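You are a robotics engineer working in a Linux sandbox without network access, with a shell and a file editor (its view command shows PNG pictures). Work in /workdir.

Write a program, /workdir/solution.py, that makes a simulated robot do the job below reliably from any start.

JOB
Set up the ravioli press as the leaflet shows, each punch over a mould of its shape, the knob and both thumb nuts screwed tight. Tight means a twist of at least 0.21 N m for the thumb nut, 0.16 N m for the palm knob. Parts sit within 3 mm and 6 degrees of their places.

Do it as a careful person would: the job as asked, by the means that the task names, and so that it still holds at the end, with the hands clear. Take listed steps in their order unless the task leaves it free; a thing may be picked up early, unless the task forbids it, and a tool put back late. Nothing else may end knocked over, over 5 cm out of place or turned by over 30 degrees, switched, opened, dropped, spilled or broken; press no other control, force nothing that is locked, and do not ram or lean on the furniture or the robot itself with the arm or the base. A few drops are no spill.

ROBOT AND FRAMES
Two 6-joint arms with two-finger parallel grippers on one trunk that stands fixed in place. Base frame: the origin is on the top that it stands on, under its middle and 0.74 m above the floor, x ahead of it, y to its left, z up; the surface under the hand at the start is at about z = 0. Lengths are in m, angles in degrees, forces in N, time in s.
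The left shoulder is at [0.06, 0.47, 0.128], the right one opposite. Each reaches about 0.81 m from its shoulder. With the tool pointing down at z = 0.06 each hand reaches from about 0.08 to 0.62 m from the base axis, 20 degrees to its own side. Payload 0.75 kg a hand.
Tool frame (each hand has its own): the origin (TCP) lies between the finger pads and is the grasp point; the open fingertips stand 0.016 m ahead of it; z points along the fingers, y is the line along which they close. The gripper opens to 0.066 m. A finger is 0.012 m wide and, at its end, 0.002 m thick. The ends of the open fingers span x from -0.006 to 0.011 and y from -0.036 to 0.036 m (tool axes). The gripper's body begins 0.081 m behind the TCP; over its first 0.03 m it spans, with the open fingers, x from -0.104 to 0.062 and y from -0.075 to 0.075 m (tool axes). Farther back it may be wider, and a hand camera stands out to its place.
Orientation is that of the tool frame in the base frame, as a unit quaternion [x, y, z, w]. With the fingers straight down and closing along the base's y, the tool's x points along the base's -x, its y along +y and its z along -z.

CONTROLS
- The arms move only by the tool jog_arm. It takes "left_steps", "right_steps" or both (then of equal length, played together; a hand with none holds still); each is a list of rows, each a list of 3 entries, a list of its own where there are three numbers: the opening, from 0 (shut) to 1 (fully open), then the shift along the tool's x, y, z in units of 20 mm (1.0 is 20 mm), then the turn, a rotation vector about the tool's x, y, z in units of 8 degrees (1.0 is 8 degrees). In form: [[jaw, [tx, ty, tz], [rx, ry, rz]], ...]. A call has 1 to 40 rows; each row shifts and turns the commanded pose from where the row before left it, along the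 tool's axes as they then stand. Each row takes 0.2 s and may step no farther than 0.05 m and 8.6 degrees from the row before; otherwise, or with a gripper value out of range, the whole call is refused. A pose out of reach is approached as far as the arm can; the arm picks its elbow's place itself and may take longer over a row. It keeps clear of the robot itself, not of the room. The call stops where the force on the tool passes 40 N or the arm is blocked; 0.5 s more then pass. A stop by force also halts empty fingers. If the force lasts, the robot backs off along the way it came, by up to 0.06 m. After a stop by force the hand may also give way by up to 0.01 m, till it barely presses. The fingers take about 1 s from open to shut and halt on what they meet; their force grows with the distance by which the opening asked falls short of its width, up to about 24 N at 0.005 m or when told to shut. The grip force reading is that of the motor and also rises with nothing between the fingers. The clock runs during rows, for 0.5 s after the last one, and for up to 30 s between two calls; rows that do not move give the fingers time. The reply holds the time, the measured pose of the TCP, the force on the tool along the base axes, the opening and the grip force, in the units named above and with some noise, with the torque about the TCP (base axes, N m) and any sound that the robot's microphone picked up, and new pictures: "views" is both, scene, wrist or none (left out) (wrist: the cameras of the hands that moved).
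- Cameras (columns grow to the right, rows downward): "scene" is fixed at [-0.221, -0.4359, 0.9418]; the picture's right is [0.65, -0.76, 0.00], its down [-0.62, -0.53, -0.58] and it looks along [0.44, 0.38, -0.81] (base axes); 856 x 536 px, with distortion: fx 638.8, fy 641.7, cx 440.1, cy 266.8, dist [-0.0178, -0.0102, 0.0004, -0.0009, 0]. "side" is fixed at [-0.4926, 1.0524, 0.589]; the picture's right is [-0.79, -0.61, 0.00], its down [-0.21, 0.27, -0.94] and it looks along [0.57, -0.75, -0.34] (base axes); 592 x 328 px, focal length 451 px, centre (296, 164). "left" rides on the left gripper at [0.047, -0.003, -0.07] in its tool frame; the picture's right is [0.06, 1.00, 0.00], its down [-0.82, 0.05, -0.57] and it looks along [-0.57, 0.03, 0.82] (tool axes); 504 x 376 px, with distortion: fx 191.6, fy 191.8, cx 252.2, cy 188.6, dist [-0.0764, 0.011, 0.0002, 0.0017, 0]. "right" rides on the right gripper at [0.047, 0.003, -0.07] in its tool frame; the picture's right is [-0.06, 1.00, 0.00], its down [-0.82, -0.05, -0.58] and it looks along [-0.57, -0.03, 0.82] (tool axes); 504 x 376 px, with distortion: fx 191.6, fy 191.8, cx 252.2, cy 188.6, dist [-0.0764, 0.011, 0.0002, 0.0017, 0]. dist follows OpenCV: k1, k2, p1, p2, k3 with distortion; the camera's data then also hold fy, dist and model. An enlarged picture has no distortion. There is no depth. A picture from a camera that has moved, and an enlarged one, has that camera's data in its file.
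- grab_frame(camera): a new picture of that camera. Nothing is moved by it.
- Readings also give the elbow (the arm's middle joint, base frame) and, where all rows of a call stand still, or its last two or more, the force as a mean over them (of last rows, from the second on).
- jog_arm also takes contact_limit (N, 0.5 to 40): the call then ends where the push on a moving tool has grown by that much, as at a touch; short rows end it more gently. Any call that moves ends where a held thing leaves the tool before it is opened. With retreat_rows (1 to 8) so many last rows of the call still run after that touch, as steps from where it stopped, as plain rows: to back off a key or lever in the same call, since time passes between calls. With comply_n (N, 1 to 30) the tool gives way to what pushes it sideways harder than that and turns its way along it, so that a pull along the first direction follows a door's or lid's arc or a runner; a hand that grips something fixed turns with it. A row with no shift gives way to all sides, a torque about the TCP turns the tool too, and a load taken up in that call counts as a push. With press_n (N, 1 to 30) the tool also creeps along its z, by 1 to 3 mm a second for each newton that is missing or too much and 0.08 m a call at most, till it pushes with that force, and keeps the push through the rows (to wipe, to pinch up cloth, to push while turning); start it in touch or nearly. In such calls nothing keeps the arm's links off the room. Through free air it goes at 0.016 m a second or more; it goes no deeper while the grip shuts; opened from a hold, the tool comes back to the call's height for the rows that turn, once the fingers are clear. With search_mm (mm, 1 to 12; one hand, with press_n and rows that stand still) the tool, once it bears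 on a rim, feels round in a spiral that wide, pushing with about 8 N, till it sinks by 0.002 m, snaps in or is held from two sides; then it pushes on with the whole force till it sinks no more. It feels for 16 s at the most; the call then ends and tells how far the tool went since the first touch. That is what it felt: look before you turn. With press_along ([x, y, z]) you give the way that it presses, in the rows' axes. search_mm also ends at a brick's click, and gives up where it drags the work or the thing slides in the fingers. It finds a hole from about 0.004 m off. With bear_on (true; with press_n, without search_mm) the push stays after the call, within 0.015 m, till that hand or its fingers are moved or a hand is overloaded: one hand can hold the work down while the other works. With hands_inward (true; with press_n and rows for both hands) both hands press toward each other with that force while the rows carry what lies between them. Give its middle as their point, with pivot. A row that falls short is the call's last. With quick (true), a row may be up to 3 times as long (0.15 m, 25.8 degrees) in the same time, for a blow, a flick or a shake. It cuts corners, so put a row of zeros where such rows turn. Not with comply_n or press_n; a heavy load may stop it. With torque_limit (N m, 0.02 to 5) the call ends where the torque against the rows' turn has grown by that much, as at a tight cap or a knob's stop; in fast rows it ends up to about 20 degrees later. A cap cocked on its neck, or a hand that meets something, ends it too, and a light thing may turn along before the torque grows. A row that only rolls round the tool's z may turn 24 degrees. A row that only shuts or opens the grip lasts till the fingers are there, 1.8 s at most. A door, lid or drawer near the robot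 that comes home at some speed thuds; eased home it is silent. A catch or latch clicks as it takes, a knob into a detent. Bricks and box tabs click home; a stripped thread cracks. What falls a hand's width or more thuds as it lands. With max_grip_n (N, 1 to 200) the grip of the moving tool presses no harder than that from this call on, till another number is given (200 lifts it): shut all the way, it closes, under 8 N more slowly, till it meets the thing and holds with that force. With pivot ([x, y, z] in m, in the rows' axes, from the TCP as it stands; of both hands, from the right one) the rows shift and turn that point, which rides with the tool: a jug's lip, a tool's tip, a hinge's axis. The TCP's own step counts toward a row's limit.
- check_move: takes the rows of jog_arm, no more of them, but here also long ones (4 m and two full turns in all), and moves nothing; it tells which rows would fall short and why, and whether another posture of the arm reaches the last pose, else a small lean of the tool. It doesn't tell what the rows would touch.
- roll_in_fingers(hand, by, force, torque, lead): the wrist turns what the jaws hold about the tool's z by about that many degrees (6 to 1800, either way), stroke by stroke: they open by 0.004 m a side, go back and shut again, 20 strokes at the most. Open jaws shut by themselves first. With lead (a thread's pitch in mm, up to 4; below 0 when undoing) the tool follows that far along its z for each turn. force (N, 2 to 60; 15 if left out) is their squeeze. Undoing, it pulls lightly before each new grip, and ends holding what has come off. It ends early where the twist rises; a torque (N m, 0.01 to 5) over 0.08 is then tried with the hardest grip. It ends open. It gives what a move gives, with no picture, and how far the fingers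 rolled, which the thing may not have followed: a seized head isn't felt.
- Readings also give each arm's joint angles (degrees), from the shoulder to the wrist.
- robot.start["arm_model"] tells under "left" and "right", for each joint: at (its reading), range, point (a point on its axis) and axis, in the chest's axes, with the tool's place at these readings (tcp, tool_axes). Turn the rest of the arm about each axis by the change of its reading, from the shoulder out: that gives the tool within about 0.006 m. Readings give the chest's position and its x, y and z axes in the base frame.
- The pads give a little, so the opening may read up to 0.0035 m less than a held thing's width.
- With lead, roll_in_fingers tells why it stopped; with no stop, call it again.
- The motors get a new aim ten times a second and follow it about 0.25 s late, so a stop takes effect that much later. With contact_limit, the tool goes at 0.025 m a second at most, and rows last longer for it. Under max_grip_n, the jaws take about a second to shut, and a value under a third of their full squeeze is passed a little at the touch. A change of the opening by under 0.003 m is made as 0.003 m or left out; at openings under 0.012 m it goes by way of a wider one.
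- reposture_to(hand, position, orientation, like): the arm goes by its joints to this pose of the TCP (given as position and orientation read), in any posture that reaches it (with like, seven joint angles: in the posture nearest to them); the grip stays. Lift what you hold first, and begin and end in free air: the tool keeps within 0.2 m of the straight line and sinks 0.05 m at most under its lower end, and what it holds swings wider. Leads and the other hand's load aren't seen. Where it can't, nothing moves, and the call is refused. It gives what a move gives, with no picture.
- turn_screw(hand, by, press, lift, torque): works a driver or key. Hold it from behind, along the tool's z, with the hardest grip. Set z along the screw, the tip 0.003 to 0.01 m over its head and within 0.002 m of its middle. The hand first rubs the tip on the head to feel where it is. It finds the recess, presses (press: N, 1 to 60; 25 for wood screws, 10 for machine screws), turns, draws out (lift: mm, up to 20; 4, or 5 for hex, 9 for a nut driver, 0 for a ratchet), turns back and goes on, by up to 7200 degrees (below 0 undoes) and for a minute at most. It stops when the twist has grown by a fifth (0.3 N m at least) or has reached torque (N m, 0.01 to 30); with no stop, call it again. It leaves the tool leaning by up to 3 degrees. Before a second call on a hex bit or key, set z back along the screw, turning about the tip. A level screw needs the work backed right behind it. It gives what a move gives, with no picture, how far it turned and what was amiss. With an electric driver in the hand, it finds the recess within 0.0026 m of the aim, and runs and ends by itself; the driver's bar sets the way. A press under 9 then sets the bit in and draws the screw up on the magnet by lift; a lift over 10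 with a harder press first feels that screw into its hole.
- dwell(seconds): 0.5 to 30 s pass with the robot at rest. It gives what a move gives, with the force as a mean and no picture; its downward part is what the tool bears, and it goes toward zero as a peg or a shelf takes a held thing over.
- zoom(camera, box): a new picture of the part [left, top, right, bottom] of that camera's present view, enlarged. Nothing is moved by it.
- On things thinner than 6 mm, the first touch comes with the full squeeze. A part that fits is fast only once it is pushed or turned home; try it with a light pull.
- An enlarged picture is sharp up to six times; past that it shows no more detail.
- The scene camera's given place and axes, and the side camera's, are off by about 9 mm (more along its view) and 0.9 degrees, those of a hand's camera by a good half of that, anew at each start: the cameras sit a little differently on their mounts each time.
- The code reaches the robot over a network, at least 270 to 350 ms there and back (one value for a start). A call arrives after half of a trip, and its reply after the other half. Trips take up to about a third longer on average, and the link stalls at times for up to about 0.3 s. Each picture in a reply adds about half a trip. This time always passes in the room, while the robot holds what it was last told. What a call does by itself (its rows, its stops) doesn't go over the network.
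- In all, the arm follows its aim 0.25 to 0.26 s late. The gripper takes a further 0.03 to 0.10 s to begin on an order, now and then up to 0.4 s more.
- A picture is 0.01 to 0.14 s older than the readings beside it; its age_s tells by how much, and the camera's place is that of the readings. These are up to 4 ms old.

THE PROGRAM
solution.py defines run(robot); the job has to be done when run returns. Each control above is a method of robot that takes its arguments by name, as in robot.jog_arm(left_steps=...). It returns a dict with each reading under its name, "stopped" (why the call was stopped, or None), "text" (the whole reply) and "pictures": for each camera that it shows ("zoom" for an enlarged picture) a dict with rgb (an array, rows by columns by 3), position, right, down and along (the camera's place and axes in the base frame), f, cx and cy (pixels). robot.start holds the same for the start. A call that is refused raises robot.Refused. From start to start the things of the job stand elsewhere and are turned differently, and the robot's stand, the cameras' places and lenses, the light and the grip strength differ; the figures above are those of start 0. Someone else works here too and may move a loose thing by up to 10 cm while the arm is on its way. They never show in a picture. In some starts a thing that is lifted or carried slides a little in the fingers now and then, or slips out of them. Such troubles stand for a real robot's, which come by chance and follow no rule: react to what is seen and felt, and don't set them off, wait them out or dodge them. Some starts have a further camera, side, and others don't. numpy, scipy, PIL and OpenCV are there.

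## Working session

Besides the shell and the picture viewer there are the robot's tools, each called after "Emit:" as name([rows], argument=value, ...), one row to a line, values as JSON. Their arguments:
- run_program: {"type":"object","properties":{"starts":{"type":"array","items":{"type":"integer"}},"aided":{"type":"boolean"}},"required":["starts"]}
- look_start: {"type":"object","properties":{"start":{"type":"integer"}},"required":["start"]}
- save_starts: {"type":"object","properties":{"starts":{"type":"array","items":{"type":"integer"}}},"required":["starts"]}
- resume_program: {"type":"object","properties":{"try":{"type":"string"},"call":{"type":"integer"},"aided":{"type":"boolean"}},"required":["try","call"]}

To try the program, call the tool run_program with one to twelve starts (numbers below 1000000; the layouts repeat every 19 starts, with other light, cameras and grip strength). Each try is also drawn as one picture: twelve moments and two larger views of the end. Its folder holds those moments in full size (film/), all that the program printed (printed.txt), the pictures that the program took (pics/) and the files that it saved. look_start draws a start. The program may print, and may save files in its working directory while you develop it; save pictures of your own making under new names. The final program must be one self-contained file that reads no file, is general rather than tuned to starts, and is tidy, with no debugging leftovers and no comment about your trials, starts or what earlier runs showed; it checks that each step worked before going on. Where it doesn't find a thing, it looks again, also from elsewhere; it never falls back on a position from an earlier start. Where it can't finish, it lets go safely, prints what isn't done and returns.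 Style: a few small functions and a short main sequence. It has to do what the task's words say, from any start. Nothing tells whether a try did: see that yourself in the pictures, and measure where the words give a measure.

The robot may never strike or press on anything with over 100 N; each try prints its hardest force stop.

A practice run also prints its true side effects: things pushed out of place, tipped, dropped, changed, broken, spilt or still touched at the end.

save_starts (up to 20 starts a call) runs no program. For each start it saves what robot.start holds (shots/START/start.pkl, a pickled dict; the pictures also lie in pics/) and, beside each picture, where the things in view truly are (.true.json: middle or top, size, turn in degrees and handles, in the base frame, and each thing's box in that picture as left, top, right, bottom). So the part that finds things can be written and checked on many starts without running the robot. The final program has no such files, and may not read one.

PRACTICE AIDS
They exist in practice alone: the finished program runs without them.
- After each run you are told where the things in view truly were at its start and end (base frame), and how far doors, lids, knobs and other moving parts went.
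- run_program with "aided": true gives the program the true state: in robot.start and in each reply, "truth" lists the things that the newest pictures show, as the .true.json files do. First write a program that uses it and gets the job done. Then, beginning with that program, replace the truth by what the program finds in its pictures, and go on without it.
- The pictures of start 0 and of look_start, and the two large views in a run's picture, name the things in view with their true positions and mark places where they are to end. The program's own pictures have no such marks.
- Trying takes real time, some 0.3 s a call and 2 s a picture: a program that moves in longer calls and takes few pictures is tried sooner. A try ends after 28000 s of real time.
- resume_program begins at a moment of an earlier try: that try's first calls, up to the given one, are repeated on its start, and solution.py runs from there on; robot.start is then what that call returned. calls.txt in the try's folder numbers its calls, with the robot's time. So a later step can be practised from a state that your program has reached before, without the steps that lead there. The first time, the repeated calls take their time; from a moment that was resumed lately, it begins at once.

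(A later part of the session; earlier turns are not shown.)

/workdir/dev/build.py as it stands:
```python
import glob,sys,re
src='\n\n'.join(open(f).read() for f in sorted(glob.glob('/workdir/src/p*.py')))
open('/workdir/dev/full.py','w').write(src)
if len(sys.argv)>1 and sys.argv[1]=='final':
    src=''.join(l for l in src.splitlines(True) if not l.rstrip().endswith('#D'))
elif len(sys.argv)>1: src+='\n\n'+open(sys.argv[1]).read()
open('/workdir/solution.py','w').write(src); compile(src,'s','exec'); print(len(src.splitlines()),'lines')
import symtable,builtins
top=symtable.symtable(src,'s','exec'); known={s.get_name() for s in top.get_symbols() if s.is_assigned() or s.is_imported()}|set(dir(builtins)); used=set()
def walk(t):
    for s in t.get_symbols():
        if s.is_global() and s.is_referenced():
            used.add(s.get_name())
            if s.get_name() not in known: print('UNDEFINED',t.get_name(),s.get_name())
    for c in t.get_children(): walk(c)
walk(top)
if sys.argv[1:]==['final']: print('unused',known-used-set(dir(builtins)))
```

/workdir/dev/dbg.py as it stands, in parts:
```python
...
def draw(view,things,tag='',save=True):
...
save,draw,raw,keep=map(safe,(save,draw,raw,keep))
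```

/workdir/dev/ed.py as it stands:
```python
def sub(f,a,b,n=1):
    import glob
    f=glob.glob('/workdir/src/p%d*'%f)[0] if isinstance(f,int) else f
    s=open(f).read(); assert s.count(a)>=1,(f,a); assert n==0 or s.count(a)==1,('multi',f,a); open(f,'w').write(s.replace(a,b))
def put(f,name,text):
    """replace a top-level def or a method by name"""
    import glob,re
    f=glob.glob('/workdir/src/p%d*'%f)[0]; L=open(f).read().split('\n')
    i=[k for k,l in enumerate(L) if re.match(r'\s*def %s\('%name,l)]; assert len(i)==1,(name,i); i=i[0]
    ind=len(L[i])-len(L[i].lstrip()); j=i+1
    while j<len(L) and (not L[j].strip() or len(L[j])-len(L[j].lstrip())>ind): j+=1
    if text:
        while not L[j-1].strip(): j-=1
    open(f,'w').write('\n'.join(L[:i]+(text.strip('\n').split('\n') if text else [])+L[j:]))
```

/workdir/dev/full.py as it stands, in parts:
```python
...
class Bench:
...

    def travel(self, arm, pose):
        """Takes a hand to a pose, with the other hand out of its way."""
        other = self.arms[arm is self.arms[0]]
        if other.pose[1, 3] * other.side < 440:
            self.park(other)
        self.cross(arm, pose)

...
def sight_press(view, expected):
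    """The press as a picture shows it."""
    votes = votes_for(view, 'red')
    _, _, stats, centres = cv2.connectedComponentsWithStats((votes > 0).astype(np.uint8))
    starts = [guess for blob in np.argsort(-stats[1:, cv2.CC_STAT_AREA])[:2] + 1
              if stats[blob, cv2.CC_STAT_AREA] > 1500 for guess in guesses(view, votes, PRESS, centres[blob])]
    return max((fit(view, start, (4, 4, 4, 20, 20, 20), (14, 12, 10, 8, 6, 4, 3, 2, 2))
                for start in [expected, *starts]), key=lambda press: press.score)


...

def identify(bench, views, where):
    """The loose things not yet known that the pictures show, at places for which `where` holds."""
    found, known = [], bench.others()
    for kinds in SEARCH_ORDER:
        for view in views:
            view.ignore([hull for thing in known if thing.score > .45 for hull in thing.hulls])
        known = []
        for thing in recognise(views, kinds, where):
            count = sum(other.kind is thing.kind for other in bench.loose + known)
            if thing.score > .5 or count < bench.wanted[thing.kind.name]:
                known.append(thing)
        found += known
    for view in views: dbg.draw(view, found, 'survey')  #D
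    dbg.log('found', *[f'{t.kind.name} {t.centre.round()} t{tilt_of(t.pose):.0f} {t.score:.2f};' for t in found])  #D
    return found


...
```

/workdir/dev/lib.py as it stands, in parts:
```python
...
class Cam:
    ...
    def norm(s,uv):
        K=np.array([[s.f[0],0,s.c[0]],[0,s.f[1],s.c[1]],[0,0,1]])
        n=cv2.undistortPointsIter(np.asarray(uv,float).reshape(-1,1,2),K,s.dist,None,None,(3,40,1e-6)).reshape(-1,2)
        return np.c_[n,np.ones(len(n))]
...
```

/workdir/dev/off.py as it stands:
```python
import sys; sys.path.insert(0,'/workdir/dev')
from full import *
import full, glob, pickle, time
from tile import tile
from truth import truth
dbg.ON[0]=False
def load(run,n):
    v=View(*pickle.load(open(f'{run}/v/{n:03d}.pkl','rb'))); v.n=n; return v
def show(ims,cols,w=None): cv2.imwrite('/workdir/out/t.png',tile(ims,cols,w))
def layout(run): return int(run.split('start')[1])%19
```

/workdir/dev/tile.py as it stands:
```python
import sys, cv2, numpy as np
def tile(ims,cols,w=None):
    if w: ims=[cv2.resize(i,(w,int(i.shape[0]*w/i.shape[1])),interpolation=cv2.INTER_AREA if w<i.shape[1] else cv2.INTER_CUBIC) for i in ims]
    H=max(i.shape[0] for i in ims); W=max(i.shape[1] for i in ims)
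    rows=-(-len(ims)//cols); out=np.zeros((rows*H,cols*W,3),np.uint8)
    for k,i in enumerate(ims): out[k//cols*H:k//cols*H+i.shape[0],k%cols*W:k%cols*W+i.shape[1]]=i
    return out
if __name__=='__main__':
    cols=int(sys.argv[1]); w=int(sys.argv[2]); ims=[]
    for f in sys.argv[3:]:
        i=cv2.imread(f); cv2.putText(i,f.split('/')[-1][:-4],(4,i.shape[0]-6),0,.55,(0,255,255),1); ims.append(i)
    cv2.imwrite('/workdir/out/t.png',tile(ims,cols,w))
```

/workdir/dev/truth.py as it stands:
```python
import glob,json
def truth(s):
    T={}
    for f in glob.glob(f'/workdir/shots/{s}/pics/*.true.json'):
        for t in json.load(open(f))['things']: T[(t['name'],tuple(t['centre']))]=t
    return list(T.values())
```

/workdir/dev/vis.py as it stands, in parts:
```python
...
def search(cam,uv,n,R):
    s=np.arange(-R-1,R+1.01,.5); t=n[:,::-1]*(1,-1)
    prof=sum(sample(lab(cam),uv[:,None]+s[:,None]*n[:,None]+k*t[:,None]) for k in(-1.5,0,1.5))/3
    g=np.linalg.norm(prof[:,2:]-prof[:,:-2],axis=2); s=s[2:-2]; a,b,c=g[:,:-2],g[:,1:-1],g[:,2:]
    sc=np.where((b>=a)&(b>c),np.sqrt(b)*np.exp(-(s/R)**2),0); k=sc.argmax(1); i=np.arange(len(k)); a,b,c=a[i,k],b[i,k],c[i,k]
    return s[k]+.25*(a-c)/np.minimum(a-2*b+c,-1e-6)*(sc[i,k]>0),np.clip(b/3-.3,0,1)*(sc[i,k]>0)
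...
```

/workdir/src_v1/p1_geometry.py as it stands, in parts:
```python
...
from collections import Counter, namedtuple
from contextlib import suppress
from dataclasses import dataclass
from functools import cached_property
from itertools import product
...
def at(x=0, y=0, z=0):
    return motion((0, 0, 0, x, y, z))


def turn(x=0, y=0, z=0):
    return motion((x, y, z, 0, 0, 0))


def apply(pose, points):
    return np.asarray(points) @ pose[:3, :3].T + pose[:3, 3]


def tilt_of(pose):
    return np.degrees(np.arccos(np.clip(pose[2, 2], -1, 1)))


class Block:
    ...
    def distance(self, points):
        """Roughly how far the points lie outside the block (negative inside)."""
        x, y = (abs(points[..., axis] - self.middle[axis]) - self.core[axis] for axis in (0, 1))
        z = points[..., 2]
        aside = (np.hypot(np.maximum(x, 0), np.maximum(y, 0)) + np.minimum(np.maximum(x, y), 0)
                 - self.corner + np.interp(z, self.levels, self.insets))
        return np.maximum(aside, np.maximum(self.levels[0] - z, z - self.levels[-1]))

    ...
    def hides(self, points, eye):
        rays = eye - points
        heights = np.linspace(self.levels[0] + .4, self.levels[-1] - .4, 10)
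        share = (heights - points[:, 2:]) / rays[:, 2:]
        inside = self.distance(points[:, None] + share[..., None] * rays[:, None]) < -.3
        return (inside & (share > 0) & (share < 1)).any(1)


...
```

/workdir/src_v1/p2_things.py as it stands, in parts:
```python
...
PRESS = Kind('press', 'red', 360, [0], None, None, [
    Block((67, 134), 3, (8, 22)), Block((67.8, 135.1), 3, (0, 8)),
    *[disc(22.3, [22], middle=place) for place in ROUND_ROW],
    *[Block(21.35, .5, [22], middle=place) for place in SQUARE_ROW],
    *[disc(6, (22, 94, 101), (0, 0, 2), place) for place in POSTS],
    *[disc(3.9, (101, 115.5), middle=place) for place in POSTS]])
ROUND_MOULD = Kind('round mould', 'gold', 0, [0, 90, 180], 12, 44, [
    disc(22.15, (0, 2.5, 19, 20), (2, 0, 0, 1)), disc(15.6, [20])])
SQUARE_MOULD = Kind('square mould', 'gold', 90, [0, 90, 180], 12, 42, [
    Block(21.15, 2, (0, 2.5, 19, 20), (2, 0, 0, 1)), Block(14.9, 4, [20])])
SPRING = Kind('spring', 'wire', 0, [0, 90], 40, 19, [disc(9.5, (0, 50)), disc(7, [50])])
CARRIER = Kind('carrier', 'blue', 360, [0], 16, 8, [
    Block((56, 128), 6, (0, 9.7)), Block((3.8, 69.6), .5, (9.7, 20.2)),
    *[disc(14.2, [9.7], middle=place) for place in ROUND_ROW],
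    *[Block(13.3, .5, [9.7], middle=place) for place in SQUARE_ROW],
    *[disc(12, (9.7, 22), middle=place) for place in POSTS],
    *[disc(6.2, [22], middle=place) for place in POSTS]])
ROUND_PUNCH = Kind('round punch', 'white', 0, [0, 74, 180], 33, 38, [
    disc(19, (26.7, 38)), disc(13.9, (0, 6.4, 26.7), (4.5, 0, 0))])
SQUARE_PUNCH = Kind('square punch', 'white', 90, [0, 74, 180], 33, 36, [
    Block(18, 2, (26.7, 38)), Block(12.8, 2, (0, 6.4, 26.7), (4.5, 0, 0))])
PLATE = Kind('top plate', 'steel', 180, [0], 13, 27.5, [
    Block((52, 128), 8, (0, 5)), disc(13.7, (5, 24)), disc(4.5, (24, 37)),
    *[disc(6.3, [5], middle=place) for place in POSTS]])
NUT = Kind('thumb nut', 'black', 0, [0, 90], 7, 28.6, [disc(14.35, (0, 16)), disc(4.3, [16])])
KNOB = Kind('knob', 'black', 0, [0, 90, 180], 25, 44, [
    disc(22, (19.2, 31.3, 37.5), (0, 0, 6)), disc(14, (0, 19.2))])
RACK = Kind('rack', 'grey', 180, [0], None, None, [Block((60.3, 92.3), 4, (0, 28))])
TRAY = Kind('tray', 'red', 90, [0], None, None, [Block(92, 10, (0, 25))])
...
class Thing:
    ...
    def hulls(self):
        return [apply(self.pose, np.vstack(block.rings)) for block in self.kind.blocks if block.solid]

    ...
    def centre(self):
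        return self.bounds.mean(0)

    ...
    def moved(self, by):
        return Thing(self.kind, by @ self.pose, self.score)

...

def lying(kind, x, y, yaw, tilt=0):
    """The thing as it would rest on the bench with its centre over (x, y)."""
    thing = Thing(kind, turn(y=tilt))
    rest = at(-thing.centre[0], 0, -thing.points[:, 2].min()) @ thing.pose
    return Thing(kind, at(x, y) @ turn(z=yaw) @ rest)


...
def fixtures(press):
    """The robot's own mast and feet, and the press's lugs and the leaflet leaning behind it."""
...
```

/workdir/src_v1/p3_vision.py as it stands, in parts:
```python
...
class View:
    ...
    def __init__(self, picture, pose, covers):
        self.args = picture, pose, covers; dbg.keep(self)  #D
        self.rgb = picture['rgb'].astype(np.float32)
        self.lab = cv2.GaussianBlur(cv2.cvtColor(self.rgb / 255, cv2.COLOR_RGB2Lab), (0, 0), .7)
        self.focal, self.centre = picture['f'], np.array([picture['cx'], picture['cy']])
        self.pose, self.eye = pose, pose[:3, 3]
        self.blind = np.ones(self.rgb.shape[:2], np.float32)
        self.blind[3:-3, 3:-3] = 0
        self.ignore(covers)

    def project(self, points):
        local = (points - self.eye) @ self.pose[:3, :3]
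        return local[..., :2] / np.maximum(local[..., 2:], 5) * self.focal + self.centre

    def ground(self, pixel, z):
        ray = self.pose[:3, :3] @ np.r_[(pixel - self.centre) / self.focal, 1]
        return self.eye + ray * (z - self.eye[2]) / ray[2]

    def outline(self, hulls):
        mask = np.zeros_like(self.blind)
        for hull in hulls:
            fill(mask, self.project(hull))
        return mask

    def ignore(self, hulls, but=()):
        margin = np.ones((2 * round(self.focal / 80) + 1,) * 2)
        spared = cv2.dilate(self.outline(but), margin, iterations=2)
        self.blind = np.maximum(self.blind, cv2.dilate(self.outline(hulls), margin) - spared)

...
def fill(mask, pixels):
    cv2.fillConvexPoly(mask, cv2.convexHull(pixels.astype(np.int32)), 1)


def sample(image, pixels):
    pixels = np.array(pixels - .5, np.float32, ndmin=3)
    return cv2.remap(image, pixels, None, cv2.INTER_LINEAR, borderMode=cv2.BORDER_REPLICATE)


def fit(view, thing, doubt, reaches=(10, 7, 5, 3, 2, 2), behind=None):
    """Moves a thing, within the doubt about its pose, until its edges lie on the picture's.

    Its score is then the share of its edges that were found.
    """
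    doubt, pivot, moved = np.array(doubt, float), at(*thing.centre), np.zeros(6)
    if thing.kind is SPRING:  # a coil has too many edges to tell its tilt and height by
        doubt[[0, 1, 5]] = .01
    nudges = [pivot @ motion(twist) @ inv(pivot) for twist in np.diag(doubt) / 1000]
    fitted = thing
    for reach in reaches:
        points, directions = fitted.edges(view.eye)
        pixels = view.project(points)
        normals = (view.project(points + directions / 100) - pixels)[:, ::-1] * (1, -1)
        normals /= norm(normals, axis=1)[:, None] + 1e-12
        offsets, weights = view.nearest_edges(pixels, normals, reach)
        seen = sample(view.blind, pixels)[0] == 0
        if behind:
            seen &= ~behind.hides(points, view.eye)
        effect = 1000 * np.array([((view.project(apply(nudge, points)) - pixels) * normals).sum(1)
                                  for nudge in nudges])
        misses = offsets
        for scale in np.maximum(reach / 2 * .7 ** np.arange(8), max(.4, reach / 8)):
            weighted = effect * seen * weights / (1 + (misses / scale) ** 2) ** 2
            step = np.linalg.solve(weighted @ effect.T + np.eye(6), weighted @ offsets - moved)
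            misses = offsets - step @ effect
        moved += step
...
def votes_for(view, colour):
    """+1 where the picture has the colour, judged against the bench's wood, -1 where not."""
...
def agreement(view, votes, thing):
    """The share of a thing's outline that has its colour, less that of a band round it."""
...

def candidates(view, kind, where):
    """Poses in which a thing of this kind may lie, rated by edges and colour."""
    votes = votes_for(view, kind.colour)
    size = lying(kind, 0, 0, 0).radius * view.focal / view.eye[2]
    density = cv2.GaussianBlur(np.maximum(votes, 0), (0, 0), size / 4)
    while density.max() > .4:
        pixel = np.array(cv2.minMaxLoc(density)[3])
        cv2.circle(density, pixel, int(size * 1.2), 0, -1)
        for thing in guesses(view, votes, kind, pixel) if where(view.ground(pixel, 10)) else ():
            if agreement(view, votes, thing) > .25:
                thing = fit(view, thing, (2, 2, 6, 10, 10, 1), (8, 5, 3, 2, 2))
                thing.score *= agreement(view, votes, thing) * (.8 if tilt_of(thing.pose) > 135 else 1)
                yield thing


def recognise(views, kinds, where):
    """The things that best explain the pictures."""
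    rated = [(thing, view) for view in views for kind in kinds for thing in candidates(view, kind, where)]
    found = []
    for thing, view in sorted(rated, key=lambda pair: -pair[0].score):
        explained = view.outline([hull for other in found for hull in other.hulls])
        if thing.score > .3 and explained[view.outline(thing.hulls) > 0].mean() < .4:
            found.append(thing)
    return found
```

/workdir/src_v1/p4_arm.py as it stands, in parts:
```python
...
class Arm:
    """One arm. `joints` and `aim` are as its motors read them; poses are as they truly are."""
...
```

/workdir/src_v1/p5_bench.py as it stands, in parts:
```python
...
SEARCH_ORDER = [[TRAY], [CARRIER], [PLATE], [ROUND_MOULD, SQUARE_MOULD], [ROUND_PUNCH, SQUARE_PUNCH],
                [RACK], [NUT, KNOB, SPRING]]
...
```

```bash
cd /workdir && python - <<'E'
import sys; sys.path.insert(0,'dev')
from ed import *
sub(3,"reaches=(10, 7, 5, 3, 2, 2), behind=None):","reaches=(10, 7, 5, 3, 2, 2), behind=()):")
sub(3,"""    fitted = thing
    for reach""","""    behind = [other for other in behind if norm(other.centre - thing.centre) < other.radius + thing.radius + 40]
    fitted = thing
    for reach""")
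sub(3,"""        if behind:
            seen &= ~behind.hides(points, view.eye)""","""        for other in behind:
            seen &= ~other.hides(points, view.eye)""")
put(3,'guesses','''
def guesses(view, votes, kind, pixel, floor=0, thorough=False):
    """For each way to lie, the pose near a pixel in which the outline covers most votes."""
    for tilt in kind.tilts:
        first = lying(kind, 0, 0, 0, tilt).moved(at(z=floor))
        middle, half = view.ground(pixel, first.centre[2]), 40 if first.radius > 50 else 20
        cell = 1.3 * first.radius / half
        grid = middle + cell * np.mgrid[-2 * half:2 * half, -2 * half:2 * half, :1].T[0]
        patch, rated = sample(votes, view.project(grid)), []
        for yaw in range(0, 360 if tilt % 180 else max(kind.symmetry, 1), 4 if half > 20 else 12):
            thing = Thing(kind, at(*middle[:2]) @ turn(z=yaw) @ first.pose)
            shape = np.zeros((2 * half, 2 * half), np.float32)
            for rays in (hull - view.eye for hull in thing.hulls):
                cast = (view.eye - middle) + rays * (middle - view.eye)[2] / rays[:, 2:]
                fill(shape, cast[:, :2] / cell + half + .5)
            shape -= .5 * (cv2.dilate(shape, np.ones((5, 5))) - shape)
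            _, cover, _, corner = cv2.minMaxLoc(cv2.matchTemplate(patch, shape, cv2.TM_CCORR))
            rated.append((cover, yaw, thing.moved(at(*np.subtract(corner, half) * cell))))
        best = max(rated)[2]
        yield best
        if kind.symmetry == 360:
            yield Thing(kind, best.pose @ turn(z=180))
        if thorough and tilt % 180:  # its shaded side may not show the colour
            yield from (thing for _, _, thing in rated[::2])
''')
E
python dev/build.py; cat > dev/rec2.py <<'E'
from off import *
K={'round mould':ROUND_MOULD,'square mould':SQUARE_MOULD,'round punch':ROUND_PUNCH,'square punch':SQUARE_PUNCH,'punch carrier':CARRIER,'top plate':PLATE,'coil spring':SPRING}
import re
def press_of(run):
    l=[l for l in open(run+'/log.txt') if '] cal' in l][-1]; v=[float(x) for x in re.search(r'cal \[([^\]]*)\]',l)[1].split()]; return at(*v[:2])@turn(z=v[2])
def truths(run):
    P=press_of(run); L=layout(run); E=P@inv(at(330 if L in(3,11) else 380,100 if L in(1,4,5,6,10,11) else 0))
    return [(K[t['name']],apply(E,np.array(t['centre'])*1000),t.get('tilt',0)) for t in truth(L) if t['name'] in K]
def cands(view,kind,where):
    votes = votes_for(view, kind.colour)
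    size = lying(kind, 0, 0, 0).radius * view.focal / view.eye[2]
    density = cv2.GaussianBlur(np.maximum(votes, 0), (0, 0), size / 4)
    while density.max() > .4:
        pixel = np.array(cv2.minMaxLoc(density)[3])
        cv2.circle(density, pixel, int(size * 1.2), 0, -1)
        for thing in guesses(view, votes, kind, pixel) if where(view.ground(pixel, 10)) else ():
            if agreement(view, votes, thing) > .25:
                thing = fit(view, thing, (2, 2, 6, 10, 10, 1), (8, 5, 3, 2, 2))
                thing.e=thing.score; thing.a=agreement(view, votes, thing)
                thing.score *= thing.a * (.8 if tilt_of(thing.pose) > 135 else 1)
                yield thing
def one(run):
    cv2.setNumThreads(1); t0=time.time(); P=press_of(run); T=truths(run)
    views=[load(run,n) for n in range(15,29)]
    new=fixtures(Thing(PRESS,P))+[Thing(PRESS,P)]; found=[]
    for kinds in SEARCH_ORDER:
        for v in views: v.ignore([h for t in new if t.score>.45 for h in t.hulls])
        rated=[(t,v) for v in views for k in kinds for t in cands(v,k,lambda p:(abs(apply(inv(P),p)[:2]-(-60,10))<(400,570)).all())]; new=[]
        for thing, view in sorted(rated, key=lambda pair: -pair[0].score):
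            explained = view.outline([hull for other in new for hull in other.hulls])
            if thing.score > .2 and explained[view.outline(thing.hulls) > 0].mean() < .4: new.append(thing)
        found+=new
    s=f'{run} L{layout(run)} {time.time()-t0:.0f}s'; last=None
    for t in sorted(found,key=lambda t:t.kind.name):
        k,c,tl=min(T,key=lambda a:norm(a[1]-t.centre)); ok=k is t.kind and norm(c-t.centre)<6 and abs(tl-tilt_of(t.pose))<20
        if t.score>.62 and (ok or t.kind not in K.values()) and t.kind is not SPRING: continue
        if t.kind is not last: s+=' |'+''.join(w[:3] for w in t.kind.name.split()); last=t.kind
        s+=' %d/%d'%(t.e*100,t.a*100)+('' if ok else '(%d,%d t%d)'%(*t.centre[:2],tilt_of(t.pose)))
    s+=' MISSED '+str([(k.name,c.round()) for k,c,_ in T if not any(t.kind is k and norm(c-t.centre)<6 for t in found)])
    return s
if __name__=='__main__':
    from multiprocessing import Pool
    for s in Pool(2).imap(one,[r for a in sys.argv[1:] for r in sorted(glob.glob('../runs/'+a))]): print(s)
E
cd dev && python rec2.py '020_*'
```

```text
1136 lines
../runs/020_start100 L5 12s |roupun 94/97(561,-288 t0) |spr 89/92 87/87 |squpun 48/66(403,-172 t0) 39/69(483,-233 t0) |thunut 34/60(337,-332 t89) |toppla 26/85(438,-237 t0) MISSED [('round punch', array([ 568., -287.,   19.]))]
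../runs/020_start101 L6 13s |spr 90/92 83/90 55/80(524,275 t90) 50/65(527,218 t89) 46/55(591,342 t89) 30/69(645,344 t90) |squmou 68/88 |squpun 65/81(529,329 t1) 59/63(665,338 t0) 52/62(402,-170 t0) 38/69(487,-232 t0) 39/62(565,331 t73) 57/34(532,232 t74) |thunut 64/36(653,-231 t89) |toppla 22/89(438,-236 t0) MISSED []
../runs/020_start102 L7 51s |roumou 47/52(405,-416 t88) 42/57(106,-200 t90) 46/47(368,-326 t87) 36/60(426,-494 t90) 36/55(420,-466 t92) |roupun 63/90 |spr 89/86 67/87 50/76(333,-330 t89) 42/78(463,-515 t89) 36/81(579,-376 t89) 49/55(737,-447 t89) 32/78(578,-431 t89) 36/68(286,-286 t90) 35/63(327,-167 t0) 54/40(52,-178 t89) 26/78(338,-280 t89) |squmou 64/70 57/62(459,-416 t88) 47/61(206,-294 t90) 36/63(432,-550 t1) 41/54(517,-348 t89) 50/54(627,-351 t179) |squpun 64/74(481,-337 t0) 61/65(481,-280 t0) 49/68(436,-381 t0) 36/65(396,-270 t0) 50/46(397,-233 t0) 39/56(484,-381 t73) MISSED []
../runs/020_start104 L9 12s |spr 86/86 85/84 |squpun 45/63(442,-375 t0) 54/52(486,-230 t0) |toppla 33/66(513,-338 t0) MISSED []
../runs/020_start105 L10 11s |spr 83/90 63/47(431,-41 t90) |squpun 53/67(404,-174 t1) 35/69(489,-238 t0) MISSED [('spring', array([414., -48.,  25.]))]
../runs/020_start106 L11 12s |roupun 36/60(439,-178 t76) |spr 85/86 78/93 |squpun 31/68(392,-131 t0) 30/69(353,-171 t0) 32/62(392,-272 t0) |thunut 68/33(383,-93 t90) 55/40(608,-251 t90) |toppla 33/82(331,-246 t1) MISSED []
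../runs/020_start112 L17 11s |roumou 69/89 |spr 83/90 77/86 |squpun 60/73(483,-338 t0) 50/63(437,-382 t0) MISSED []
../runs/020_start95 L0 11s |roumou 65/88 |roupun 78/84(425,-182 t73) |spr 70/90 68/81 |squpun 43/73(487,-328 t0) 45/63(441,-372 t0) |thunut 88/42(355,-279 t89) 33/67(528,-217 t90) |toppla 37/71(512,-338 t0) MISSED [('round punch', array([ 423., -179.,   16.]))]
../runs/020_start96 L1 10s |roupun 62/80 |spr 85/84 70/69 66/45(533,296 t89) 65/38(533,218 t90) |squpun 50/63(407,-170 t0) 43/70(492,-232 t0) |thunut 45/54(516,163 t0) 35/57(520,-339 t89) |toppla 33/69(518,-245 t0) MISSED []
../runs/020_start97 L2 11s |roumou 66/88 |spr 88/90 77/90 |squpun 47/62(435,-384 t0) 60/48(482,-346 t0) 52/50(398,-235 t0) |toppla 32/74(431,-273 t0) MISSED []
../runs/020_start98 L3 11s |roupun 89/97(370,-367 t0) |spr 88/90 81/93 63/40(488,192 t89) |squpun 98/95(449,-473 t0) |thunut 54/37(541,-281 t0) |toppla 57/58(391,-268 t1) MISSED [('round punch', array([ 377., -366.,   21.])), ('square punch', array([ 455., -473.,   19.]))]
../runs/020_start99 L4 10s |kno 65/93(473,145 t0) |spr 88/90 80/92 70/42(231,-375 t0) |squpun 43/72(485,-237 t0) |thunut 59/54(605,-325 t90) MISSED []
```

```bash
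cd /workdir && python - <<'E'
import sys; sys.path.insert(0,'dev')
from ed import *
from truth import truth
for L in range(19): print(L,[(t['name'],t['centre'],t['tilt']) for t in truth(L) if t.get('tilt',0)>3],end=';')
sub(1,"from contextlib import suppress\n","from contextlib import suppress\nfrom copy import copy\n")
sub(3,'''        self.blind[3:-3, 3:-3] = 0
        self.ignore(covers)
''','''        self.blind[3:-3, 3:-3] = self.outline(covers, 1)[3:-3, 3:-3]
''')
put(3,'outline','''
    def outline(self, hulls, margins=0):
        mask = np.zeros_like(self.blind)
        for hull in hulls:
            fill(mask, self.project(hull))
        return cv2.dilate(mask, np.ones((2 * margins * round(self.focal / 80) + 1,) * 2))
''')
put(3,'ignore','''
    def without(self, things, but=()):
        """The view with some things blanked out, except round certain others."""
        view = copy(self)
        view.blind = np.maximum(self.blind, self.outline(hulls_of(things), 1) - self.outline(hulls_of(but), 2))
        return view
''')
sub(2,'''def lying(''','''def hulls_of(things):
    return [hull for thing in things for hull in thing.hulls]


def lying(''')
put(3,'guesses','''
def guesses(view, votes, like, pixel, thorough=False):
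    """The thing, shifted near a pixel and turned so that its outline covers most votes."""
    kind, like = like.kind, like.moved(at(*-like.centre[:2]))
    middle, half = view.ground(pixel, like.centre[2]), 40 if like.radius > 50 else 20
    cell, fallen = 1.3 * like.radius / half, 30 < tilt_of(like.pose) < 150
    grid = middle + cell * np.mgrid[-2 * half:2 * half, -2 * half:2 * half, :1].T[0]
    patch, rated = sample(votes, view.project(grid)), []
    for yaw in range(0, 360 if fallen else max(kind.symmetry, 1), 4 if half > 20 else 12):
        thing = like.moved(at(*middle[:2]) @ turn(z=yaw))
        shape = np.zeros((2 * half, 2 * half), np.float32)
        for rays in (hull - view.eye for hull in thing.hulls):
            cast = (view.eye - middle) + rays * (middle - view.eye)[2] / rays[:, 2:]
            fill(shape, cast[:, :2] / cell + half + .5)
        shape -= .5 * (cv2.dilate(shape, np.ones((5, 5))) - shape)
        _, cover, _, corner = cv2.minMaxLoc(cv2.matchTemplate(patch, shape, cv2.TM_CCORR))
        rated.append((cover, yaw, thing.moved(at(*np.subtract(corner, half) * cell))))
    best = max(rated)[2]
    yield best
    if kind.symmetry == 360:
        yield Thing(kind, best.pose @ turn(z=180))
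    if thorough and fallen:  # its shaded side may not show the colour
        yield from (thing for _, _, thing in rated[::2])
''')
put(3,'candidates','''
def rated(view, votes, thing):
    """A fitted thing, with its score weighed by its colour and by how likely it is to lie that way."""
    weight = max(0, agreement(view, votes, thing)) ** .5 * (.8 if tilt_of(thing.pose) > 135 else 1)
    return Thing(thing.kind, thing.pose, thing.score * weight)


def postures(view, pixel, kind, supports):
    """The ways in which a thing seen at a pixel can rest, on the bench or on one of the supports."""
    tops = [(thing, thing.hulls[0][:, 2].max()) for thing in supports]
    floors = [0] + [z for thing, z in tops if thing.distance(view.ground(pixel, z + 15) - (0, 0, 18)) < 0]
    return [lying(kind, 0, 0, 0, tilt).moved(at(z=floor)) for tilt in kind.tilts for floor in floors]


def candidates(view, kind, where, supports):
    """Poses in which a thing of this kind may lie, at places for which `where` holds."""
    votes = votes_for(view, kind.colour)
    size = lying(kind, 0, 0, 0).radius * view.focal / view.eye[2]
    density = cv2.GaussianBlur(np.maximum(votes, 0), (0, 0), size / 4)
    while density.max() > .35:
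        pixel = np.array(cv2.minMaxLoc(density)[3])
        cv2.circle(density, pixel, int(size * 1.2), 0, -1)
        for like in postures(view, pixel, kind, supports) if where(view.ground(pixel, 10)) else ():
            for thing in guesses(view, votes, like, pixel):
                if agreement(view, votes, thing) > .25:
                    yield rated(view, votes, fit(view, thing, (2, 2, 6, 10, 10, 1), (8, 5, 3, 2, 2)))
''')
put(3,'recognise','''
def recognise(views, kinds, where, supports=()):
    """The things that best explain the pictures, the surest first."""
    pairs = [(thing, view) for view in views for kind in kinds for thing in candidates(view, kind, where, supports)]
    found = []
    for thing, view in sorted(pairs, key=lambda pair: -pair[0].score):
        if thing.score > .2 and view.outline(hulls_of(found))[view.outline(thing.hulls) > 0].mean() < .4:
            found.append(thing)
    return found


def scrutinise(view, part, likes, others):
    """What best explains a close picture of a part among others: the part, or one of its likes put there."""
    view, fits = view.without(others, but=[part]), []
    for like in [part, *likes]:
        votes = votes_for(view, like.kind.colour)
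        for start in [part] * (like is part) + list(guesses(view, votes, like, view.project(part.centre), True)):
            fits.append(rated(view, votes, fit(view, start, (2, 2, 6, 8, 8, 1), (12, 8, 5, 3, 2, 2), others)))
    return max(fits, key=lambda thing: thing.score)
''')
E
cat > src/p5_bench.py <<'E'
# ---------------------------------------------------------------- getting to know the bench

SEARCH_ORDER = [[TRAY], [CARRIER], [PLATE], [ROUND_MOULD, SQUARE_MOULD], [ROUND_PUNCH, SQUARE_PUNCH],
                [RACK], [NUT, KNOB], [SPRING]]
SURE = .62  # the score from which a thing needs no closer look


class Bench:
    """The two arms and what is known of the things round them."""

    def __init__(self, robot, steps):
        self.arms = [Arm(robot, 'left'), Arm(robot, 'right')]
        self.press = Thing(PRESS, at(350))
        self.fixed, self.loose = [], []
        self.steps, self.built, self.tightened = steps, {}, set()  # built: the part that each step put in

    def others(self, *but):
        return [thing for thing in [self.press, *self.built.values(), *self.fixed, *self.loose] if thing not in but]

    def seat(self, step):
        return Thing(step.kind, self.press.pose @ at(*step.place))

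    def undone(self):
        return [step for step in self.steps if step not in (self.tightened if step.tight else self.built)]

    def missing(self, kind):
        """How many things of a kind have yet to be found."""
        kinds = [RACK, TRAY] + [step.kind for step in self.steps]
        return sum(other is kind for other in kinds) - sum(thing.kind is kind for thing in self.others())

    def note(self, things, least):
        for thing in sorted(things, key=lambda thing: -thing.score):
            if thing.score > least and self.missing(thing.kind) > 0 and all(
                    norm(thing.centre - other.centre) > 15 for other in self.others()):
                self.loose.append(thing)

    def holds(self, point):
        return (abs(apply(inv(self.press.pose), point)[:2] - (-60, 10)) < (400, 570)).all()

E
python - <<'E'
import sys; sys.path.insert(0,'/workdir/dev')
from ed import *
old=open('/workdir/src_v1/p5_bench.py').read()
open('/workdir/src/p5_bench.py','a').write(old[old.index('    def travel('):old.index('def identify(')]+'''def search(bench, views, kinds, yaw):
    """Looks closely at whatever might be a missing thing of these kinds, also on top of the large things."""
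    supports = [thing for thing in bench.others() if thing.kind.colour and thing.radius > 100]
    known = bench.others(*[thing for thing in supports if thing.kind is not PLATE])
    closer = []
    for hint in recognise([view.without(known) for view in views], kinds, bench.holds, supports)[:8]:
        kinds = [kind for kind in kinds if bench.missing(kind) > 0]
        if kinds:
            view = bench.view(hint.centre, 150 + 2 * hint.radius, 40 + hint.radius, yaw)
            likes = [like for kind in kinds for like in postures(view, view.project(hint.centre), kind, supports)]
            closer.append(scrutinise(view, hint, likes, bench.others()))
            dbg.draw(view, closer[-1:], 'search'); dbg.log('SEARCH', view.n, *[f'{t.kind.name} {t.centre.round()} t{tilt_of(t.pose):.0f} {t.score:.2f};' for t in (hint, closer[-1])])  #D
            bench.note(closer, SURE)
    bench.note(closer, .4)


def survey(bench, shift=0):
    """Looks over the whole bench and notes what lies on it."""
    if dbg.RESUMED and dbg.RESUMED.pop(): return  #D
    stations = [(90, 140), (130, 290), (280, 420), (270, 140), (440, 150), (450, 420), (590, 360)]
    views = []
    for side, (x, y) in product((-1, 1), stations):
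        point = np.array([x + shift, (y - shift) * side, 0])
        heading = np.degrees(np.arctan2(point[1] - 470 * side, point[0] - 60))
        views.append(bench.view(point, 350, 170, -heading))
    for kinds in SEARCH_ORDER:
        is_part = kinds[0].pinch is not None
        bench.note(recognise([view.without(bench.others()) for view in views], kinds, bench.holds), SURE if is_part else .35)
        if is_part and any(bench.missing(kind) > 0 for kind in kinds):
            search(bench, views, kinds, 3 * shift)
    for view in views: dbg.draw(view, bench.loose, 'survey')  #D
    dbg.log('found', views[0].n, *[f'{t.kind.name} {t.centre.round()} t{tilt_of(t.pose):.0f} {t.score:.2f};' for t in bench.loose])  #D
''')
sub(5,"guesses(view, votes, PRESS, centres[blob])","guesses(view, votes, expected, centres[blob])")
E
python dev/build.py; grep -n "closer\|^\[.*found" runs/021_start95/log.txt | cut -c1-100; ls runs/021_start95/d runs/021_start104/d | grep -v survey | tr '\n' ' ' | sed 's/.jpg//g' | cut -c1-2500;  ls runs/021_start{95,102,104}/s
```

```text
0 [('round punch', [0.424, -0.185, 0.016], 74)];1 [('round punch', [0.404, -0.333, 0.016], 74)];2 [];3 [];4 [('round punch', [0.435, -0.054, 0.016], 74)];5 [];6 [];7 [];8 [];9 [];10 [];11 [];12 [];13 [];14 [];15 [];16 [];17 [('square punch', [0.37, -0.361, 0.02], 5)];18 [];1173 lines
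45:[58 90s] found tray [ 327. -548.   13.] t1 0.93; carrier [187. 279.  11.] t0 0.80; top plate [506
187:[213 293s] found tray [ 327. -547.   12.] t2 1.00; carrier [187. 279.  11.] t0 0.76; top plate [
407:[450 605s] found tray [ 327. -547.   12.] t2 1.00; top plate [505. 377.  19.] t1 0.93; square pu
443:[483 660s] SETBACK round punch it was not found
464:[517 701s] found tray [ 328. -547.   12.] t2 0.99; top plate [504. 377.  19.] t1 0.93; square pu
465:[517 701s] SETBACK round punch it was not found
486:[551 748s] found tray [ 324. -549.   13.] t4 0.80; top plate [501. 380.  19.] t0 0.94; square pu
539:[607 822s] found tray [ 325. -547.   13.] t0 0.54; top plate [504. 377.  19.] t1 0.92; square pu
542:[610 830s] found tray [ 328. -551.   12.] t1 0.98;
545:[613 836s] found thumb nut [489.  57.   8.] t1 0.54;
573:[650 895s] found tray [ 328. -547.   13.] t1 0.76; top plate [502. 380.  18.] t0 0.93; square pu
576:[653 903s] found round punch [ 426. -182.   20.] t75 0.40;
577:[653 903s] SETBACK round punch it was not found
runs/021_start104/d: 001_cal 002_cal 003_cal 004_cal 005_cal 006_cal 007_cal 008_cal 009_cal 010_cal 011_cal 012_cal 013_cal 014_cal 029_measure 030_load 031_drift 032_seat 033_measure 034_load 035_drift 036_seat 037_measure 038_load 039_drift 040_seat 041_measure 042_load 043_drift 044_seat 045_measure 046_load 047_drift 048_seat 049_measure 050_load 051_drift 052_seat 053_measure 054_drift 055_seat 056_measure 057_drift 058_seat 059_measure 060_load 061_drift 062_load 063_drift 064_seat 065_measure 066_load 067_drift 068_seat 069_measure 070_load 071_drift 072_seat 073_measure 074_load 075_drift 076_seat 077_measure 078_load 079_drift 080_seat 081_measure 082_load 083_drift 084_seat 085_measure 086_seat 087_seat 102_seat 103_seat 118_seat 119_seat 135_measure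 136_load 137_measure 138_load 139_drift 140_seat 141_measure 142_load 143_drift 144_seat 145_measure 146_load 147_drift 148_seat 149_roll 150_roll 151_roll 152_roll 153_roll 154_roll 155_roll 156_roll 157_seat 158_measure 159_load 160_measure 161_load 162_drift 163_seat 164_roll 165_roll 166_roll 167_roll 168_roll 169_roll 170_roll 171_roll 172_seat 173_measure 174_load 175_drift 176_seat 177_roll 178_roll 179_roll 180_roll 181_roll 182_roll 183_roll 184_roll 185_seat  runs/021_start95/d: 001_cal 002_cal 003_cal 004_cal 005_cal 006_cal 007_cal 008_cal 009_cal 010_cal 011_cal 012_cal 013_cal 014_cal 029_measure 030_load 031_drift 032_seat 033_measure 034_load 035_drift 036_seat 037_measure 038_load 039_drift 040_seat 041_measure 042_load 043_drift 044_seat 045_measure 046_seat 047_seat 062_measure 063_load 064_drift 065_seat 066_measure 067_load 068_drift 069_seat 070_measure 071_drift 072_seat 073_measure 074_drift 075_seat 076_measure 077_load 078_drift 079_seat 080_measure 081_load 082_drift 083_seat 084_measure 085_load 086_drift 087_seat 088_seat 103_measure 104_load 105_drift 106_seat 107_seat 108_seat 123_seat 124_seat 139_measure 140_seat 141_seat 158_seat 159_seat 
runs/021_start102/s:
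161.pkl
183.pkl
204.pkl
226.pkl
255.pkl
293.pkl
324.pkl
353.pkl
395.pkl
420.pkl
450.pkl
471.pkl
494.pkl
514.pkl
526.pkl
567.pkl
63.pkl
679.pkl
758.pkl
871.pkl
89.pkl
91.pkl
913.pkl
915.pkl

runs/021_start104/s:
1001.pkl
110.pkl
139.pkl
164.pkl
186.pkl
219.pkl
247.pkl
274.pkl
325.pkl
351.pkl
378.pkl
407.pkl
433.pkl
457.pkl
465.pkl
502.pkl
536.pkl
59.pkl
616.pkl
643.pkl
734.pkl
85.pkl
904.pkl

runs/021_start95/s:
108.pkl
140.pkl
164.pkl
175.pkl
235.pkl
265.pkl
294.pkl
327.pkl
357.pkl
384.pkl
406.pkl
483.pkl
517.pkl
554.pkl
58.pkl
615.pkl
653.pkl
655.pkl
83.pkl
```

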